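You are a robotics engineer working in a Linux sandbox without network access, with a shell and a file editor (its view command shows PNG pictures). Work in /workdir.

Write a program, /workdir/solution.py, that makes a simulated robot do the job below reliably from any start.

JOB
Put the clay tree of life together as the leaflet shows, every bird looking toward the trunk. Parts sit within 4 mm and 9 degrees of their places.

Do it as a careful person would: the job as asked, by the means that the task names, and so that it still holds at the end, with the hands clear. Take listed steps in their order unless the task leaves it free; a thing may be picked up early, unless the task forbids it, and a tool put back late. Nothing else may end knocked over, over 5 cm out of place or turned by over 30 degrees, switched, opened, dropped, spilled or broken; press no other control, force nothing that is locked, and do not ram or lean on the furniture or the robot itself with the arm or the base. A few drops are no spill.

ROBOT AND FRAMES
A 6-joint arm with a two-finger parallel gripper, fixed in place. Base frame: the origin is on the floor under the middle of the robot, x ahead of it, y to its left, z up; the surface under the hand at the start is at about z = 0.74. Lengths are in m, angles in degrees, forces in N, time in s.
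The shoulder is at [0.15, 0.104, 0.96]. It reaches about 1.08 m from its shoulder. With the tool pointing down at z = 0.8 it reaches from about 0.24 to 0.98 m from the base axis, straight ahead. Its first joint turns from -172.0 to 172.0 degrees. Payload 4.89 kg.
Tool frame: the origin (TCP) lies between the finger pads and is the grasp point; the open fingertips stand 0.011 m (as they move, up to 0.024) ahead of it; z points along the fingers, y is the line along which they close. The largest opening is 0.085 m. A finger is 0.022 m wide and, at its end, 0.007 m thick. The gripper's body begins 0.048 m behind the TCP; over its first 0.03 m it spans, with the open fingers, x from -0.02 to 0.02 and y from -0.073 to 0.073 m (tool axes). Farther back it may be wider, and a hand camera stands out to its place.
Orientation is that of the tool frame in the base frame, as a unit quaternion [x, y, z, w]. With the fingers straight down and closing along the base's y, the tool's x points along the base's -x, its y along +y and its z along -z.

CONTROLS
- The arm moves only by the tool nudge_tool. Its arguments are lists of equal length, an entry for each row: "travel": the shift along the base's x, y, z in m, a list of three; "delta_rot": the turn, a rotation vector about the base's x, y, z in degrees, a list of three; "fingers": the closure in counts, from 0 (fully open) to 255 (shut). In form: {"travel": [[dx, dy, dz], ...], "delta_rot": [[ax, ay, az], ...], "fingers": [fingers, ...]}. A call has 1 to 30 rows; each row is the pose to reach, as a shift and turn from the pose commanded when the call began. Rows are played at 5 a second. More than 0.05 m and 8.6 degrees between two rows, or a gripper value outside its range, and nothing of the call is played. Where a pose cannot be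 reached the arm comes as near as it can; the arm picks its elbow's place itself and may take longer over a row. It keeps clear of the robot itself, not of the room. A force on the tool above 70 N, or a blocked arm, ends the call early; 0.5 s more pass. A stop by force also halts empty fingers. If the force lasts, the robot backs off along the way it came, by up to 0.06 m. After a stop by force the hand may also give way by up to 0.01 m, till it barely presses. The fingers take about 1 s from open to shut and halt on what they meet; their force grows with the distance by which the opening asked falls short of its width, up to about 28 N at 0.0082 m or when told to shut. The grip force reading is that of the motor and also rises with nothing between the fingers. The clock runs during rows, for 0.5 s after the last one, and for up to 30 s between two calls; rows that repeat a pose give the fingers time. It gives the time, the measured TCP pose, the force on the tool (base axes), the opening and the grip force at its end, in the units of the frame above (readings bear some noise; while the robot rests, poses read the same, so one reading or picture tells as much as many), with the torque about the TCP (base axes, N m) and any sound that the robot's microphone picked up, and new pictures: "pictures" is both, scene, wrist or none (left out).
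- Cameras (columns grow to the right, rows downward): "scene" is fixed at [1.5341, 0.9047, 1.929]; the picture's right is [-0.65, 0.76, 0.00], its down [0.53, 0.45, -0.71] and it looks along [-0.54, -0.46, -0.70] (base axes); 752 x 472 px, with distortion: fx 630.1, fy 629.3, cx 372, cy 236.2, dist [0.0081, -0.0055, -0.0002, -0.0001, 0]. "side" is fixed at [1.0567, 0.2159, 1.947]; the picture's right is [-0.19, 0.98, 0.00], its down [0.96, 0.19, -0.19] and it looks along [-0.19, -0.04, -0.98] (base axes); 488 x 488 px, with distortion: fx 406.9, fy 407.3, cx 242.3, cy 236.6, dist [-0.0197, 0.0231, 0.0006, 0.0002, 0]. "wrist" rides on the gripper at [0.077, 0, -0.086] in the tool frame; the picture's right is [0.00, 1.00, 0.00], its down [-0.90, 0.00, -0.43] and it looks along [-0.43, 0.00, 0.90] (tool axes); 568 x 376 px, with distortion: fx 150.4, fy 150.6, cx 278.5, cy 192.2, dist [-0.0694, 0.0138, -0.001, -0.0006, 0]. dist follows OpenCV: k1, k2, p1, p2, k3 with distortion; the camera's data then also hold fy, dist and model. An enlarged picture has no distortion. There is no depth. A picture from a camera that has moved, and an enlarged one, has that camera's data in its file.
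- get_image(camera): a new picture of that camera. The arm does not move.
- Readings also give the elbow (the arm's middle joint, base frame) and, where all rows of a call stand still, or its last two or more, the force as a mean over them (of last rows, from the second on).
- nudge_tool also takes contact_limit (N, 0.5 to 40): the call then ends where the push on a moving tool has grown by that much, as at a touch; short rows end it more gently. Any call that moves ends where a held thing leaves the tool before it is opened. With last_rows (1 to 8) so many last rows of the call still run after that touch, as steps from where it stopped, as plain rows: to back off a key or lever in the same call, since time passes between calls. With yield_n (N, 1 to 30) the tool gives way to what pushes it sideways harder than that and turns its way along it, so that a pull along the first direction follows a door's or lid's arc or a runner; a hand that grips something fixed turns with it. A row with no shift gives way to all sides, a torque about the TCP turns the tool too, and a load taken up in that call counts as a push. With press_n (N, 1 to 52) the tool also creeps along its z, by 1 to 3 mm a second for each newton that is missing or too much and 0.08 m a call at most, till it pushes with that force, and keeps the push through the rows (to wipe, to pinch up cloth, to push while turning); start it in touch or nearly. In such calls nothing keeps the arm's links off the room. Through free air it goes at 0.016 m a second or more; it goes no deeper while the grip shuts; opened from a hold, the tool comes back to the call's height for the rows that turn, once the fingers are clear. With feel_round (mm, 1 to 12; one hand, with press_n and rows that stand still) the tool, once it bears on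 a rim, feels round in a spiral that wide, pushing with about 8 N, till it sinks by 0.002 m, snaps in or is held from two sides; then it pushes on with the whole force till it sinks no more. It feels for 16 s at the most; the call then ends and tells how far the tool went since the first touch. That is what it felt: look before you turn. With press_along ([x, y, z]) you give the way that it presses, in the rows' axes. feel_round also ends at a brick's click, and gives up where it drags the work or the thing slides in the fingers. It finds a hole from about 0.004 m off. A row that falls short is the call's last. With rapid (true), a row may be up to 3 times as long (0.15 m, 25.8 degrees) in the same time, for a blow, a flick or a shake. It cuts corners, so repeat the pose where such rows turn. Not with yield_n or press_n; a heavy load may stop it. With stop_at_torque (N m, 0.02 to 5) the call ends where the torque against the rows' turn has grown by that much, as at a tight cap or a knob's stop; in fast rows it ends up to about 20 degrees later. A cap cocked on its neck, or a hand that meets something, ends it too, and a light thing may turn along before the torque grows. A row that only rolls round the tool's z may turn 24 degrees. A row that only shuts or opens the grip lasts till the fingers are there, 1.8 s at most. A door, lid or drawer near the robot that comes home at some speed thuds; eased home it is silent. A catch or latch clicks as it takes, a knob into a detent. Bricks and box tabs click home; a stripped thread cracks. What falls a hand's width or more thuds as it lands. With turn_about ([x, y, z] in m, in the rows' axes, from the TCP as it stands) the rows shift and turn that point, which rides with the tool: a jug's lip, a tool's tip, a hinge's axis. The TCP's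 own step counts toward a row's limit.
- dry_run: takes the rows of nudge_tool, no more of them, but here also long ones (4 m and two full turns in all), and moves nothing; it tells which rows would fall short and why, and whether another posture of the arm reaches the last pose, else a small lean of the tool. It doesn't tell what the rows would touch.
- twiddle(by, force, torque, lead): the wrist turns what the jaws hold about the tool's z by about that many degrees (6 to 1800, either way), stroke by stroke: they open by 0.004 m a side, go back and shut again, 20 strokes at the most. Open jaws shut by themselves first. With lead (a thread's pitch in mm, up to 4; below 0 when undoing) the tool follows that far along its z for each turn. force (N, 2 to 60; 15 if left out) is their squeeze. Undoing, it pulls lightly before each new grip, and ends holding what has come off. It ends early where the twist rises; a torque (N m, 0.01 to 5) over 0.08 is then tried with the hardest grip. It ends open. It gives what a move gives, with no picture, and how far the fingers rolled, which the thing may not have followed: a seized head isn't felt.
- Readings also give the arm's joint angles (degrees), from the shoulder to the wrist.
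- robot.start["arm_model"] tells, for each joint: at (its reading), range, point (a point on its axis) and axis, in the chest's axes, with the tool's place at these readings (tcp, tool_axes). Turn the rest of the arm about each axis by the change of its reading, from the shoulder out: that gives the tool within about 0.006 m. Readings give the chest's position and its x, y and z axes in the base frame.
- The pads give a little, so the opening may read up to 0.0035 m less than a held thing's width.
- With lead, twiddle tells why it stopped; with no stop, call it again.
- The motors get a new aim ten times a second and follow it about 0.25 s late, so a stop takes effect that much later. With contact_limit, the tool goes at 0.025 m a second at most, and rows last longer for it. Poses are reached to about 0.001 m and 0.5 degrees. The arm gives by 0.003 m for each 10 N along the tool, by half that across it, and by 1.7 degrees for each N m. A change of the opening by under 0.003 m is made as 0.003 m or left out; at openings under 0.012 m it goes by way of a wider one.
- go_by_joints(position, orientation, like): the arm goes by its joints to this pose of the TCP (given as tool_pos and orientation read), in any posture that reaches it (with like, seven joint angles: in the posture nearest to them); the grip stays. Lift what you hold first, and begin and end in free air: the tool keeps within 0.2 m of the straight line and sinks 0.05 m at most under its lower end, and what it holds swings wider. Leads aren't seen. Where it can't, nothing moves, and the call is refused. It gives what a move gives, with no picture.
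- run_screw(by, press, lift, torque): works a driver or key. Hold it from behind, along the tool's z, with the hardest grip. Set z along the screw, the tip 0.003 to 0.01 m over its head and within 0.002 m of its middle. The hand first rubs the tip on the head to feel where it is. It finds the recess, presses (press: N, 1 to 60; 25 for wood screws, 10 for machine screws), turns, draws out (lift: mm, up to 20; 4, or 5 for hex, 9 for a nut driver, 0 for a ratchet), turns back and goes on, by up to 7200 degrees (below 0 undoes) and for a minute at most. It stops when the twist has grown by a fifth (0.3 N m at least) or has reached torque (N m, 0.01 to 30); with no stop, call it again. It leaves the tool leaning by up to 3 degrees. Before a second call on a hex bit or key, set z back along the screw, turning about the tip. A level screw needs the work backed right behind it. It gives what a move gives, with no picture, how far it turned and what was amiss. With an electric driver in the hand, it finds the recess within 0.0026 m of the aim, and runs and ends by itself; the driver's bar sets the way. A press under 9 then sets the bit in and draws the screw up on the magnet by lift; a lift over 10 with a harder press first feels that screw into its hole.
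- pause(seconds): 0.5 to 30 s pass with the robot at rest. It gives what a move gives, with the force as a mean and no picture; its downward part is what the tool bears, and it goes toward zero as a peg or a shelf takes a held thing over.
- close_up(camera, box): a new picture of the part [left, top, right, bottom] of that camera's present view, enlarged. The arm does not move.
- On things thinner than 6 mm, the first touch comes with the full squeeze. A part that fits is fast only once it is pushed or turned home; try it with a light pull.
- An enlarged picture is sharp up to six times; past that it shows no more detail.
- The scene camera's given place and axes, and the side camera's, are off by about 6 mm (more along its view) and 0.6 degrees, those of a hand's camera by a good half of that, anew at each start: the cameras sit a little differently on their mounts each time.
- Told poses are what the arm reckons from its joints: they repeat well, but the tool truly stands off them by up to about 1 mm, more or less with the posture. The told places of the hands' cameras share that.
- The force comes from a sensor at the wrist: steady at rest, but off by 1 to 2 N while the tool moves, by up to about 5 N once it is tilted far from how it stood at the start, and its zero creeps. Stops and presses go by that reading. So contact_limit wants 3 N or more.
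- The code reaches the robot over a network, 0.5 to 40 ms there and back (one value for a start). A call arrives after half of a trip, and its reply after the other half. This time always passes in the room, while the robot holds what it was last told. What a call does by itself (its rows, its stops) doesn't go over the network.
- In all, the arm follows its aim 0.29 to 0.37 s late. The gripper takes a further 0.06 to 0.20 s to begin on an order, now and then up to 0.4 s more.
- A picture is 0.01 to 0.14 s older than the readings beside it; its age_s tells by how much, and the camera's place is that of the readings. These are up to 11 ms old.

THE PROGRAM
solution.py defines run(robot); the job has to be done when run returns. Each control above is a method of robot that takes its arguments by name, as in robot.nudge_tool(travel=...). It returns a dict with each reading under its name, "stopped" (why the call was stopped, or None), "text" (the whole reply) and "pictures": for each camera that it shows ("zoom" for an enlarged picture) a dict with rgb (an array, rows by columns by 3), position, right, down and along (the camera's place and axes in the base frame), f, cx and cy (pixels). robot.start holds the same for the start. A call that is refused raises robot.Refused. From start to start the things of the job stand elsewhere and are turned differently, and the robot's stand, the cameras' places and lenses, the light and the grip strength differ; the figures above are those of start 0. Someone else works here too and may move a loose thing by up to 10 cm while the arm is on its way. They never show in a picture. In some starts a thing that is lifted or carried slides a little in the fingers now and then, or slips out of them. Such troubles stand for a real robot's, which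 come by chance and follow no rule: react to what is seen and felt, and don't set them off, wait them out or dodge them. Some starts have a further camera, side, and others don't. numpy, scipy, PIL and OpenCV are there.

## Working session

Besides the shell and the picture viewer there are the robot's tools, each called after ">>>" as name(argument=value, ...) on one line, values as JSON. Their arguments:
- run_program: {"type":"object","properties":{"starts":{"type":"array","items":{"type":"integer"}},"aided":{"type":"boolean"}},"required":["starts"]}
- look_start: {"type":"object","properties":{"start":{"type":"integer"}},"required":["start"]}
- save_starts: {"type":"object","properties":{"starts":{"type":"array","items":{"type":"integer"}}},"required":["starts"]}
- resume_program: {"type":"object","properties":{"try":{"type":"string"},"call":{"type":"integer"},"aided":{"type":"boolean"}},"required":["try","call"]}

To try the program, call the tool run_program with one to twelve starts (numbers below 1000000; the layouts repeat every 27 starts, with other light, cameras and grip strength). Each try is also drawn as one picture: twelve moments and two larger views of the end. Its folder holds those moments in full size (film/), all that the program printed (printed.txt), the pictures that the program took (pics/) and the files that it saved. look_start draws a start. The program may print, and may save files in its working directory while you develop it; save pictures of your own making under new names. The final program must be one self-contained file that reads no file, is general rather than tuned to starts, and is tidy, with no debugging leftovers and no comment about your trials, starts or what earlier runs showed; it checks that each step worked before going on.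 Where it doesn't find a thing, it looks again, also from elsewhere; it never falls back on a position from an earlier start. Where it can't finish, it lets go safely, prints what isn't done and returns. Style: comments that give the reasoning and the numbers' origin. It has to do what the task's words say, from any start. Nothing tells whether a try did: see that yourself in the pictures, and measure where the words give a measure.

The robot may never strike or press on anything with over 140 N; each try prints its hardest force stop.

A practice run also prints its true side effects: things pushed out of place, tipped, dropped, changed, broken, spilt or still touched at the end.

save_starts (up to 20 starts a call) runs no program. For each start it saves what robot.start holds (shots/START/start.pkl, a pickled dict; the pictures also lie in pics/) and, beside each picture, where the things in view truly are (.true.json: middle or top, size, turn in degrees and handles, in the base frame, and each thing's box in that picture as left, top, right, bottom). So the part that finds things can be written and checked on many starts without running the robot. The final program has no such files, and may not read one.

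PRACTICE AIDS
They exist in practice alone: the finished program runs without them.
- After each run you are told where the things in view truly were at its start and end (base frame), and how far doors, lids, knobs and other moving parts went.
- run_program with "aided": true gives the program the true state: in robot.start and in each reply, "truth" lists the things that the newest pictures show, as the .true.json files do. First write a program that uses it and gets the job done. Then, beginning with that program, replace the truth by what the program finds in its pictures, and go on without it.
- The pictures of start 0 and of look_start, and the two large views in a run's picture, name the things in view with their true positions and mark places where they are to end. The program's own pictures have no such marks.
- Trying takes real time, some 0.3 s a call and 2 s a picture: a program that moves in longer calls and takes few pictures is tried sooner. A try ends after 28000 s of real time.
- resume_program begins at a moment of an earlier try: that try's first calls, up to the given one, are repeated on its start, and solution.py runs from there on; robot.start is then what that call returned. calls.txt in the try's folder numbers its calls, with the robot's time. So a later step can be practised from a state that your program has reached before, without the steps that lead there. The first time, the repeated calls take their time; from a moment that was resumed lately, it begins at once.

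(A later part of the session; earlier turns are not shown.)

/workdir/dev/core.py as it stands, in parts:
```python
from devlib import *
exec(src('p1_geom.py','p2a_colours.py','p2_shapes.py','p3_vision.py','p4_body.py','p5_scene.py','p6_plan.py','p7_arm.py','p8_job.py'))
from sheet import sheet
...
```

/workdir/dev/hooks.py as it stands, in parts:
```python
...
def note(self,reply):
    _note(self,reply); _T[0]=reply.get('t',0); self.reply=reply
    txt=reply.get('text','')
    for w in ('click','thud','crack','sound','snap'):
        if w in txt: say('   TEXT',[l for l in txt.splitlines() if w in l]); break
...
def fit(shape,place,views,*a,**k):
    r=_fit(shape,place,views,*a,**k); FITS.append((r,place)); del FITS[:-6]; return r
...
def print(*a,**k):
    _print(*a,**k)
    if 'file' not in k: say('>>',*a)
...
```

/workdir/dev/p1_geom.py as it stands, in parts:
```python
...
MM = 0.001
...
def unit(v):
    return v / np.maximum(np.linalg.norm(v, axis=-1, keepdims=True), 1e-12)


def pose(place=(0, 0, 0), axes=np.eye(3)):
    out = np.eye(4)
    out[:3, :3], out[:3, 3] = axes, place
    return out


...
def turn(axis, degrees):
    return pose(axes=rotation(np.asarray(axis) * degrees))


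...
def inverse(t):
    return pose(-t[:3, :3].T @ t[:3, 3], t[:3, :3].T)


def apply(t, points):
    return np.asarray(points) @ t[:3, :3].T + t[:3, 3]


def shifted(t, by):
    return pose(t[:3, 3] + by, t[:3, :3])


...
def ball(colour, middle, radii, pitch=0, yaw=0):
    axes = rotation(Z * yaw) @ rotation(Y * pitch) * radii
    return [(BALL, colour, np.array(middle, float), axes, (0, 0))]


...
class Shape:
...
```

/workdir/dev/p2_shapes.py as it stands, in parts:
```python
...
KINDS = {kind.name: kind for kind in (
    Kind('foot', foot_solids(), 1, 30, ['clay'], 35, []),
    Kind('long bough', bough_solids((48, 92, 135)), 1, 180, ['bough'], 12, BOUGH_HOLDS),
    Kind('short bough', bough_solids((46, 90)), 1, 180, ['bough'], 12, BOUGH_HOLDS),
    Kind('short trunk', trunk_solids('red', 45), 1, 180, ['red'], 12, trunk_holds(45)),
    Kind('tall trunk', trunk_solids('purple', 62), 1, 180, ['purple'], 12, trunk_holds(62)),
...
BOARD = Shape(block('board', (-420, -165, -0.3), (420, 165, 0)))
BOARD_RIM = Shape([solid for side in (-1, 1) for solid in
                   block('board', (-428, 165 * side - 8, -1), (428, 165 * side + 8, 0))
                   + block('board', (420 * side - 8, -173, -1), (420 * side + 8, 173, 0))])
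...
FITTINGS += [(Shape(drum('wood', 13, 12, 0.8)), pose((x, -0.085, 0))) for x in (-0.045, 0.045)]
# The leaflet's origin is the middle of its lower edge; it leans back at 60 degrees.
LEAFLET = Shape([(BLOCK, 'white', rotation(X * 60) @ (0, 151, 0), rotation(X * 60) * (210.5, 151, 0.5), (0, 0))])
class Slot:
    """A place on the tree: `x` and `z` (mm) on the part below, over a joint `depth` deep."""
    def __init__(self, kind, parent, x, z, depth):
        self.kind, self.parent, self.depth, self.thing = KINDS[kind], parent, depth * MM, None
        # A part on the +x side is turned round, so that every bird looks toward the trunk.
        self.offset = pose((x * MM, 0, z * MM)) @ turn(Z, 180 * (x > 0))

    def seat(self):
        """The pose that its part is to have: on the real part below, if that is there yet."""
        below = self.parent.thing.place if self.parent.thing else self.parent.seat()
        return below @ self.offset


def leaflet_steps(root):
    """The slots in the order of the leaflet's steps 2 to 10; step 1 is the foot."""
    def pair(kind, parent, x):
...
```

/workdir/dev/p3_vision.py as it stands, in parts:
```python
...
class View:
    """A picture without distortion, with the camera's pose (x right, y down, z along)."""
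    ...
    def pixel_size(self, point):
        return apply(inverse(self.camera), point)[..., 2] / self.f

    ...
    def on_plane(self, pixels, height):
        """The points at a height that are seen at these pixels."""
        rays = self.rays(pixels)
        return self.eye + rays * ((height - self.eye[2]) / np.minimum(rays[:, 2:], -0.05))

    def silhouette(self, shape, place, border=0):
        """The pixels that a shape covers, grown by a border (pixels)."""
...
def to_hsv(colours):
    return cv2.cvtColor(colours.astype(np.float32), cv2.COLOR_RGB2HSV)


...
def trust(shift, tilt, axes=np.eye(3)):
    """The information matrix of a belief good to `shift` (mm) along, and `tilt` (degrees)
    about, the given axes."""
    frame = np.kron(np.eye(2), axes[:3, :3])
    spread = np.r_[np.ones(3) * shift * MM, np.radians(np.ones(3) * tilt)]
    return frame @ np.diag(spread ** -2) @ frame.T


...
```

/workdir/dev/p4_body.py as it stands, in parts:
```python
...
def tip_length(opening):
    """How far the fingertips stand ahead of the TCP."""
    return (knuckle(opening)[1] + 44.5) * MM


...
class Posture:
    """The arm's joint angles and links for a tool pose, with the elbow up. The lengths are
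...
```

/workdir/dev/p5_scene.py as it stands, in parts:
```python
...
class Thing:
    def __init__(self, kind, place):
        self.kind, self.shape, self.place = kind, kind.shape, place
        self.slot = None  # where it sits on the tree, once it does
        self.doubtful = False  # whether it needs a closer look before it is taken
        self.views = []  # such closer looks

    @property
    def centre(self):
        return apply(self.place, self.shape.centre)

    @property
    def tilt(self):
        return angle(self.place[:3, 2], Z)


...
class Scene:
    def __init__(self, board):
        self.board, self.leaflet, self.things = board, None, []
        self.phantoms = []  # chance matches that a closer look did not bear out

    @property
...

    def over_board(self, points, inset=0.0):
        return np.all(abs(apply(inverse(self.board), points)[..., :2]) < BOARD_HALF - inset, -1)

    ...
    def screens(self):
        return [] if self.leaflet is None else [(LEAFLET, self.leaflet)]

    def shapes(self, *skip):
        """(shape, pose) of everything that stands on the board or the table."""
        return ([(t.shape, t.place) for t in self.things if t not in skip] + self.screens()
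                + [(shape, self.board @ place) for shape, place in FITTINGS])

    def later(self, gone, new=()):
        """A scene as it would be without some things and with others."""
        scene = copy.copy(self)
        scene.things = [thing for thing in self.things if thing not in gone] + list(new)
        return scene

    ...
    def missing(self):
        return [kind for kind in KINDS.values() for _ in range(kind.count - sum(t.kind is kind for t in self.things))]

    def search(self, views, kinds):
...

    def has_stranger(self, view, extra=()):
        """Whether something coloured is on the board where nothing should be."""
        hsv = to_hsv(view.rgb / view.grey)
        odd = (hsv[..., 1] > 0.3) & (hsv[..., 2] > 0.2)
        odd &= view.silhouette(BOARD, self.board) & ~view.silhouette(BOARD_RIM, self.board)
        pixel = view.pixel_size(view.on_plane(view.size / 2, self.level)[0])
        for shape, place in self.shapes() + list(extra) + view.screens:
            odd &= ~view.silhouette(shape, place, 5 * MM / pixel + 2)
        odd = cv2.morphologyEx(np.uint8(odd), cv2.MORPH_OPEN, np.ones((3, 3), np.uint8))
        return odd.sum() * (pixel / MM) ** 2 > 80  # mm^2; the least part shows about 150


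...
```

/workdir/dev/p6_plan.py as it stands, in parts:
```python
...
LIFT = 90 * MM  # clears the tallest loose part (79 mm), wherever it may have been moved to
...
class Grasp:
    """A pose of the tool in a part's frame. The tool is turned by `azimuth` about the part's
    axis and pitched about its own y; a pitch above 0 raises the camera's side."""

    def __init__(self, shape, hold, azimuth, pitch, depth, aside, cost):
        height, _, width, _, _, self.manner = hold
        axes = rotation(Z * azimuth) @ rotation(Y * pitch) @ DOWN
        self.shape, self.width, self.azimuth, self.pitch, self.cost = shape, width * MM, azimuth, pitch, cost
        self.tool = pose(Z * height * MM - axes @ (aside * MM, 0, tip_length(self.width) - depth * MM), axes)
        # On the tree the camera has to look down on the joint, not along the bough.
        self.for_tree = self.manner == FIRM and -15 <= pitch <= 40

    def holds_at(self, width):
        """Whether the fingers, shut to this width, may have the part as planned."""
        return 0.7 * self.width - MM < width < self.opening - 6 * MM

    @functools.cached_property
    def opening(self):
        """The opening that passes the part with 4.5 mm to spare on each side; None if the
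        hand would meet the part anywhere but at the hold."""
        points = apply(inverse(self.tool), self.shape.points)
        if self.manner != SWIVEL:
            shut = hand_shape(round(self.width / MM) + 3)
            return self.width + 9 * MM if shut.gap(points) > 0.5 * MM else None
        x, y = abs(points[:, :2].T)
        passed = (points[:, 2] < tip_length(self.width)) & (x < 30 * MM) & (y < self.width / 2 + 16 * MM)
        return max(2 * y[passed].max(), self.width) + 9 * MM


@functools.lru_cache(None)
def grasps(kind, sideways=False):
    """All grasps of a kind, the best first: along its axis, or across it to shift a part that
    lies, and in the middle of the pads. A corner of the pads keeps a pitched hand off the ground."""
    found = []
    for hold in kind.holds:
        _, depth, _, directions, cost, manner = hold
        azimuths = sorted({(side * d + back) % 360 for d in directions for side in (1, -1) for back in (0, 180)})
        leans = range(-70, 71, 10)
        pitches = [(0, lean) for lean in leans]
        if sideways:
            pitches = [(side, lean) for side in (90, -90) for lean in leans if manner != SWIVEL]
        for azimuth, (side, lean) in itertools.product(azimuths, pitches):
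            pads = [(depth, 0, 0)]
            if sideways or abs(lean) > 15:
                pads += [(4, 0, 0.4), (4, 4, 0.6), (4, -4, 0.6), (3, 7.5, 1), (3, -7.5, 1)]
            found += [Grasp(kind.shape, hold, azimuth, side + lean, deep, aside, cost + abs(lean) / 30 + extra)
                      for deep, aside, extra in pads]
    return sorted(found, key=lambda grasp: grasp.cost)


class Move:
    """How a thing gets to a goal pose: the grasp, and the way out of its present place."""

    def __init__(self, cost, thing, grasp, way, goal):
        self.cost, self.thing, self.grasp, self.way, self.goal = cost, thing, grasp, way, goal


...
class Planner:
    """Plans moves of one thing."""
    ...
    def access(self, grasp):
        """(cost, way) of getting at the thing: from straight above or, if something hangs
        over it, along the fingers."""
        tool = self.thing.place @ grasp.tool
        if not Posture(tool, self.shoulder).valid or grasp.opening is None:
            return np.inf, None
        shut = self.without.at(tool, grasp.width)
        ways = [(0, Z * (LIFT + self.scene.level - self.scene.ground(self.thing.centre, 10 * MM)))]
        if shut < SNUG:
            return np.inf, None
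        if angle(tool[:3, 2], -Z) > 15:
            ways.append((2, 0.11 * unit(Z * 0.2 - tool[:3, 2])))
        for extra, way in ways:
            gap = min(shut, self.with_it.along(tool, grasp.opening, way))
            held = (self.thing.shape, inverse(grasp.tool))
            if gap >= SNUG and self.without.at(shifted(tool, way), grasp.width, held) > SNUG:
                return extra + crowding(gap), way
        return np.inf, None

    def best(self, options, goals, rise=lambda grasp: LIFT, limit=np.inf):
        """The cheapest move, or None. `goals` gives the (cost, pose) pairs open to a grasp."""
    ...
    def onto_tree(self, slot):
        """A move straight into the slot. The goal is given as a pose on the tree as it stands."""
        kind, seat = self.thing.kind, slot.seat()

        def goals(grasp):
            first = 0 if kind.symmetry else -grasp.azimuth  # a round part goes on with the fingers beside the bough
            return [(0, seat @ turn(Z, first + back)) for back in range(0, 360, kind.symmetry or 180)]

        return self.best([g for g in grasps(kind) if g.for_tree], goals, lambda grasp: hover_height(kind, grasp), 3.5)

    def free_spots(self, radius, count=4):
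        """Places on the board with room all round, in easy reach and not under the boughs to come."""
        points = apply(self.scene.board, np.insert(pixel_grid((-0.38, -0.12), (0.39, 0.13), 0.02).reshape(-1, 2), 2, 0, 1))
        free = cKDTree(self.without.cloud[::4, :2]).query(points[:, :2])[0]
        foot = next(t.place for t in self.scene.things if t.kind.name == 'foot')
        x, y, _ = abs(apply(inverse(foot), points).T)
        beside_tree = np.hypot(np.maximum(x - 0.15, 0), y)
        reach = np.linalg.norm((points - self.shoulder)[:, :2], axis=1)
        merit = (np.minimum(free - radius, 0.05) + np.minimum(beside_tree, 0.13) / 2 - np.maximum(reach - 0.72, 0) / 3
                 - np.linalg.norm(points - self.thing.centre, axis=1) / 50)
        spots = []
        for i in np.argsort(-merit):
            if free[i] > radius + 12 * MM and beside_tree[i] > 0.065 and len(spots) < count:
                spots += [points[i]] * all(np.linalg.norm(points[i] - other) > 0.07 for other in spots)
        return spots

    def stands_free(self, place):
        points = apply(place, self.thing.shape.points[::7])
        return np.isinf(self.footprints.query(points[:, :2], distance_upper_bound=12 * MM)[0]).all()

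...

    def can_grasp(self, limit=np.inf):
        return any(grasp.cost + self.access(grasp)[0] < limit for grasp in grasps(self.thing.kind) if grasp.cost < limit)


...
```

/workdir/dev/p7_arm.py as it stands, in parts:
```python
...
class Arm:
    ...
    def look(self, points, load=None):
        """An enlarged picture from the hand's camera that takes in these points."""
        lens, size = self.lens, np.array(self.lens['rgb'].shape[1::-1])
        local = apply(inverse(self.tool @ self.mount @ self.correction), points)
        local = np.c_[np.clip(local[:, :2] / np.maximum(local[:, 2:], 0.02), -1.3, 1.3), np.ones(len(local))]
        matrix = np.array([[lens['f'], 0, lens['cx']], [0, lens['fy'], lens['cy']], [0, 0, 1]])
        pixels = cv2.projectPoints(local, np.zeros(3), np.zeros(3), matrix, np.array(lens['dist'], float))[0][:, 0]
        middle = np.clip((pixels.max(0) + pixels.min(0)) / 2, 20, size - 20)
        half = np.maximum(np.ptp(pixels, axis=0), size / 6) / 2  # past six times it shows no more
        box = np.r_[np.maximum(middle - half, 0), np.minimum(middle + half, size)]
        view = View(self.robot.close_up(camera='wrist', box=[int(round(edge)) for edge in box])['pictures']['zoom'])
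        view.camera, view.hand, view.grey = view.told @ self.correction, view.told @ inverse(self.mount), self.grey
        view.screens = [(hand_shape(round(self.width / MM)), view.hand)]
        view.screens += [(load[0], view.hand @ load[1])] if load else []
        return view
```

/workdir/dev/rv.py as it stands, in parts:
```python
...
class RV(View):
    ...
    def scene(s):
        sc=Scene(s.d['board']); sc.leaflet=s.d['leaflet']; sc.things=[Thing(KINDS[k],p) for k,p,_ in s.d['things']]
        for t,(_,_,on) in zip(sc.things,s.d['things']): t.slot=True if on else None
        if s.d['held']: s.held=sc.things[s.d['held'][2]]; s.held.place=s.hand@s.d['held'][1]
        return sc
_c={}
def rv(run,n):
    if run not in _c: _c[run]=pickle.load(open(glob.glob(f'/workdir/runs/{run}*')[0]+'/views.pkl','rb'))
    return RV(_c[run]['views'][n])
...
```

```bash
cd /workdir/dev; mkdir -p bak; cp p*.py hooks.py bak/; python - <<'E'
import re
def sub(path,old,new,count=1):
    s=open(path).read(); assert s.count(old)>=1,(path,old); assert count!=1 or s.count(old)==1,(path,old,s.count(old)); open(path,'w').write(s.replace(old,new))

# ---- arm: camera pose from the tool reading
sub('p7_arm.py',"""        view = View(self.robot.close_up(camera='wrist', box=[int(round(edge)) for edge in box])['pictures']['zoom'])
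        view.camera, view.hand, view.grey = view.told @ self.correction, view.told @ inverse(self.mount), self.grey
""","""        reply = self.robot.close_up(camera='wrist', box=[int(round(edge)) for edge in box])
        view = View(reply['pictures']['zoom'])
        self.note(reply)
        # The camera's told place strays from the tool's by up to 1 mm. As the tool is
        # steered by its own readings, the camera is placed by these too.
        view.hand, view.told = self.tool, self.tool @ self.mount
        view.camera, view.grey = view.told @ self.correction, self.grey
""")

# ---- scene
sub('p5_scene.py',"""        self.phantoms = []  # chance matches that a closer look did not bear out
""","""        self.held = None  # the thing in the fingers, which is not among the things meanwhile
        self.phantoms = []  # chance matches that a closer look did not bear out
""")
sub('p5_scene.py',"""        return [kind for kind in KINDS.values() for _ in range(kind.count - sum(t.kind is kind for t in self.things))]
""","""        known = [thing.kind for thing in self.things + [self.held] if thing]
        return [kind for kind in KINDS.values() for _ in range(kind.count - known.count(kind))]
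""")
sub('p5_scene.py',"""    def has_stranger(self, view, extra=()):
        \"\"\"Whether something coloured is on the board where nothing should be.\"\"\"
        hsv = to_hsv(view.rgb / view.grey)
        odd = (hsv[..., 1] > 0.3) & (hsv[..., 2] > 0.2)
        odd &= view.silhouette(BOARD, self.board) & ~view.silhouette(BOARD_RIM, self.board)
        pixel = view.pixel_size(view.on_plane(view.size / 2, self.level)[0])
        for shape, place in self.shapes() + list(extra) + view.screens:
""","""    def has_stranger(self, view, point):
        \"\"\"Whether something coloured is on the board near a point where nothing should be.\"\"\"
        hsv = to_hsv(view.rgb / view.grey)
        odd = (hsv[..., 1] > 0.3) & (hsv[..., 2] > 0.2) & view.silhouette(HAND_ROOM, pose(point))
        odd &= view.silhouette(BOARD, self.board) & ~view.silhouette(BOARD_RIM, self.board)
        pixel = view.pixel_size(point)
        for shape, place in self.shapes() + view.screens:
""")
sub('p5_scene.py',"""        self.views = []  # such closer looks
""","""        self.views = []  # such closer looks
        self.shifts = 0  # how often it has been moved about on the board
""")
sub('p2_shapes.py',"""# The leaflet's origin is""","""HAND_ROOM = Shape(ball('board', (0, 0, 0), (45, 45, 20)))  # what the fingers need round a part
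# The leaflet's origin is""")
sub('p2_shapes.py',"""        self.offset = pose((x * MM, 0, z * MM)) @ turn(Z, 180 * (x > 0))
""","""        self.offset = pose((x * MM, 0, z * MM)) @ turn(Z, 180 * (x > 0))
        self.lever = abs(x) * MM + (parent.lever if parent else 0)  # the distance from the trunk
""")
sub('p2_shapes.py',"""        return below @ self.offset
""","""        return below @ self.offset

    def rests_on(self, other):
        return self is other or (self.parent is not None and self.parent.rests_on(other))
""")

# ---- planner
sub('p6_plan.py',"""        tool = self.thing.place @ grasp.tool
        if not Posture(tool, self.shoulder).valid or grasp.opening is None:
""","""        if self.thing is self.scene.held:
            return 0, Z * LIFT
        tool = self.thing.place @ grasp.tool
        if not Posture(tool, self.shoulder).valid or grasp.opening is None:
""")
sub('p6_plan.py',"""        kind, seat = self.thing.kind, slot.seat()

        def goals(grasp):
            first = 0 if kind.symmetry else -grasp.azimuth  # a round part goes on with the fingers beside the bough
            return [(0, seat @ turn(Z, first + back)) for back in range(0, 360, kind.symmetry or 180)]
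""","""        kind, seat = self.thing.kind, slot.seat()
        outward = (seat - self.scene.foot.place)[:3, 3] * (slot.lever > 0)

        def goals(grasp):
            first = 0 if kind.symmetry else -grasp.azimuth  # a round part goes on with the fingers beside the bough
            places = [seat @ turn(Z, first + back) for back in range(0, 360, kind.symmetry or 180)]
            # From the trunk's side the camera sees less of the joint.
            return [(0.3 * ((place @ grasp.tool)[:2, 0] @ outward[:2] < 0), place) for place in places]
""")
sub('p6_plan.py',"""        foot = next(t.place for t in self.scene.things if t.kind.name == 'foot')
        x, y, _ = abs(apply(inverse(foot), points).T)
""","""        x, y, _ = abs(apply(inverse(self.scene.foot.place), points).T)
""")
s=open('p6_plan.py').read()
a=s.index("    def stands_free(self"); b=s.index("    def can_grasp(self")
s=s[:a]+'''    @functools.cached_property
    def footprints(self):
        return cKDTree(self.without.cloud[::3, :2])

    def places(self, attitude):
        """(cost, pose) pairs for the thing in this attitude at the free spots, turned every way.
        A bough is too long for a free circle, so there its whole outline is tried."""
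        shape, found = self.thing.shape, []
        points = apply(attitude, shape.points)
        middle = np.r_[apply(attitude, shape.centre)[:2], points[:, 2].min()]
        radius = np.linalg.norm((points - middle)[:, :2], axis=1).max()
        long = radius > 0.1
        for rank, spot in enumerate(self.free_spots(0.02, 8) if long else self.free_spots(round(radius, 3), 4)):
            for yaw in range(0, 360, 15 if long else 45):
                place = pose(spot) @ turn(Z, yaw) @ shifted(attitude, -middle)
                if not long or self.footprints.query(apply(place, shape.points[::7])[:, :2])[0].min() > 12 * MM:
                    found.append((rank / 10, place))
        return found

    def onto_board(self):
        """A move that stands the thing upright at a free spot, to be taken anew from there."""
        goals = functools.lru_cache(None)(lambda azimuth: self.places(turn(Z, -azimuth)))
        return self.best(grasps(self.thing.kind), lambda grasp: goals(grasp.azimuth))

    def out_of_hand(self, move):
        """A move that ends a broken-off one at a free spot."""
        return self.best([move.grasp], lambda grasp: self.places(pose(axes=move.goal[:3, :3])))

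    def turned_over_board(self):
        """A move that lays a lying thing down again where, and turned so that, it can be stood up."""
        thing = self.thing
        for _, goal in self.places(pose(axes=thing.place[:3, :3]))[:16]:
            move = self.best(grasps(thing.kind, True), lambda grasp: [(0, goal)])
            if move:
                there = Thing(thing.kind, goal)
                if Planner(self.scene.later([thing], [there]), self.shoulder, there).onto_board():
                    return move
        return None

'''+s[b:]
s=s.replace("""    def free_spots(self, radius, count=4):
        \"\"\"Places on the board with room all round, in easy reach and not under the boughs to come.\"\"\"
""","""    def free_spots(self, radius, count):
        \"\"\"Places on the board with room all round, in easy reach and not under the boughs to come.\"\"\"
""")
s=s.replace("free = cKDTree(self.without.cloud[::4, :2]).query(points[:, :2])[0]","free = self.footprints.query(points[:, :2])[0]")
s=s.replace("""    def holds_at(self, width):""","""    @property
    def overlap(self):
        \"\"\"How far the fingers reach along the part, from its nearest point to their tips.\"\"\"
        return tip_length(self.width) - apply(inverse(self.tool), self.shape.points)[:, 2].min()

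    def holds_at(self, width):""")
open('p6_plan.py','w').write(s)
sub('p5_scene.py',"""    def over_board(self, points, inset=0.0):""","""    @property
    def foot(self):
        return next((thing for thing in self.things if thing.kind.name == 'foot'), None)

    def over_board(self, points, inset=0.0):""")
E
cat > a6.py <<'E'
from rv import *
import rv as R
root=Slot('foot',None,0,0,0); steps=leaflet_steps(root); out=[]
for run in sys.argv[1:]:
    rv(run,0); L=R._c[run]['views']
    for n,d in enumerate(L):
        if not d['tag'].startswith('pre'): continue
        v=rv(run,n); sc=v.scene(); slot=steps[d['slot']]
        if slot.lever<0.01: continue
        par=sc.things[0 if slot.parent is root else d['slots'][steps.index(slot.parent)]]; held=v.held
        seat=par.place@slot.offset; foot=sc.things[0].place
        pivot=foot[:3,3]+Z*0.6*(seat-foot)[2,3]; o=unit((seat[:3,3]-pivot)*(1,1,0))
        gap=(held.place-seat)[2,3]; s=[]
        v.screens.append((held.shape,held.place))
        for drop in (-gap,slot.depth-gap):
            T=pose(pivot)@turn(np.cross(Z,o),np.degrees(drop/slot.lever))@pose(-pivot)
            oth=[(t.shape,T@t.place if t.slot and t is not sc.things[0] else t.place) for t in sc.things if t not in(par,held)]
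            F=fit(par.shape,T@par.place,[v],oth,(2,1),info=trust((1,1,0.03),(0.03,0.03,2),par.place)); s+=[F.agreement,F.count]
        out.append((s[0]-s[2],f'{run[4:]} v{n} {d["tag"][4:]} {slot.kind.name} {"in" if v.hand[:3,0]@o<0 else "out"} g{gap*1000:.1f} {s[0]:.2f}/{s[1]} {s[2]:.2f}'))
for m,s in sorted(out):
    if abs(m)<0.55: print(f'{m:5.2f}',s)
E
export OMP_NUM_THREADS=1 OPENBLAS_NUM_THREADS=1; python a6.py 010_start7 010_start5 010_start1 010_start9
```

```text
-0.51 start5 v76 True blue bird out g0.9 0.32/272 0.83
-0.51 start1 v35 miss blue bird out g0.9 0.32/262 0.83
-0.49 start1 v41 miss blue bird in g1.1 0.34/145 0.82
-0.48 start9 v48 True blue bird out g2.1 0.34/267 0.82
-0.47 start7 v49 False blue bird in g6.8 0.41/173 0.88
-0.46 start5 v49 True blue bird in g2.0 0.39/142 0.85
-0.46 start7 v55 True blue bird in g2.2 0.34/153 0.80
-0.45 start5 v110 True cup in g-0.5 0.48/89 0.93
-0.45 start7 v51 False blue bird in g7.3 0.41/175 0.86
-0.43 start9 v60 True cup in g-0.7 0.45/77 0.89
-0.42 start1 v53 miss cup in g-0.5 0.31/195 0.73
-0.42 start9 v46 miss blue bird out g1.4 0.38/260 0.80
-0.40 start1 v89 miss white bird out g0.8 0.34/149 0.74
-0.37 start7 v53 False blue bird in g8.3 0.39/182 0.76
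-0.36 start1 v91 True white bird out g2.0 0.36/147 0.72
-0.35 start9 v52 miss cup in g4.6 0.48/67 0.83
-0.32 start1 v47 miss cup out g-1.1 0.40/129 0.71
-0.31 start9 v40 miss blue bird in g0.9 0.41/130 0.72
-0.03 start1 v83 miss white bird out g2.0 0.26/116 0.29
 0.00 start7 v152 True candle in g-0.6 0.00/0 0.00
 0.01 start5 v74 False blue bird out g5.3 0.38/277 0.37
 0.31 start9 v54 True cup in g-1.3 0.85/75 0.55
 0.31 start9 v30 True pink flower out g-0.0 0.53/289 0.22
 0.31 start9 v42 True blue bird in g-0.4 0.71/129 0.40
 0.36 start9 v58 miss cup in g-0.9 0.91/77 0.55
 0.41 start1 v55 True cup in g-1.3 0.77/185 0.36
 0.42 start7 v158 True candle in g-1.2 0.98/199 0.56
 0.47 start7 v83 True cup in g-0.8 0.90/83 0.43
 0.51 start7 v64 True blue bird in g-1.4 0.86/144 0.35
```

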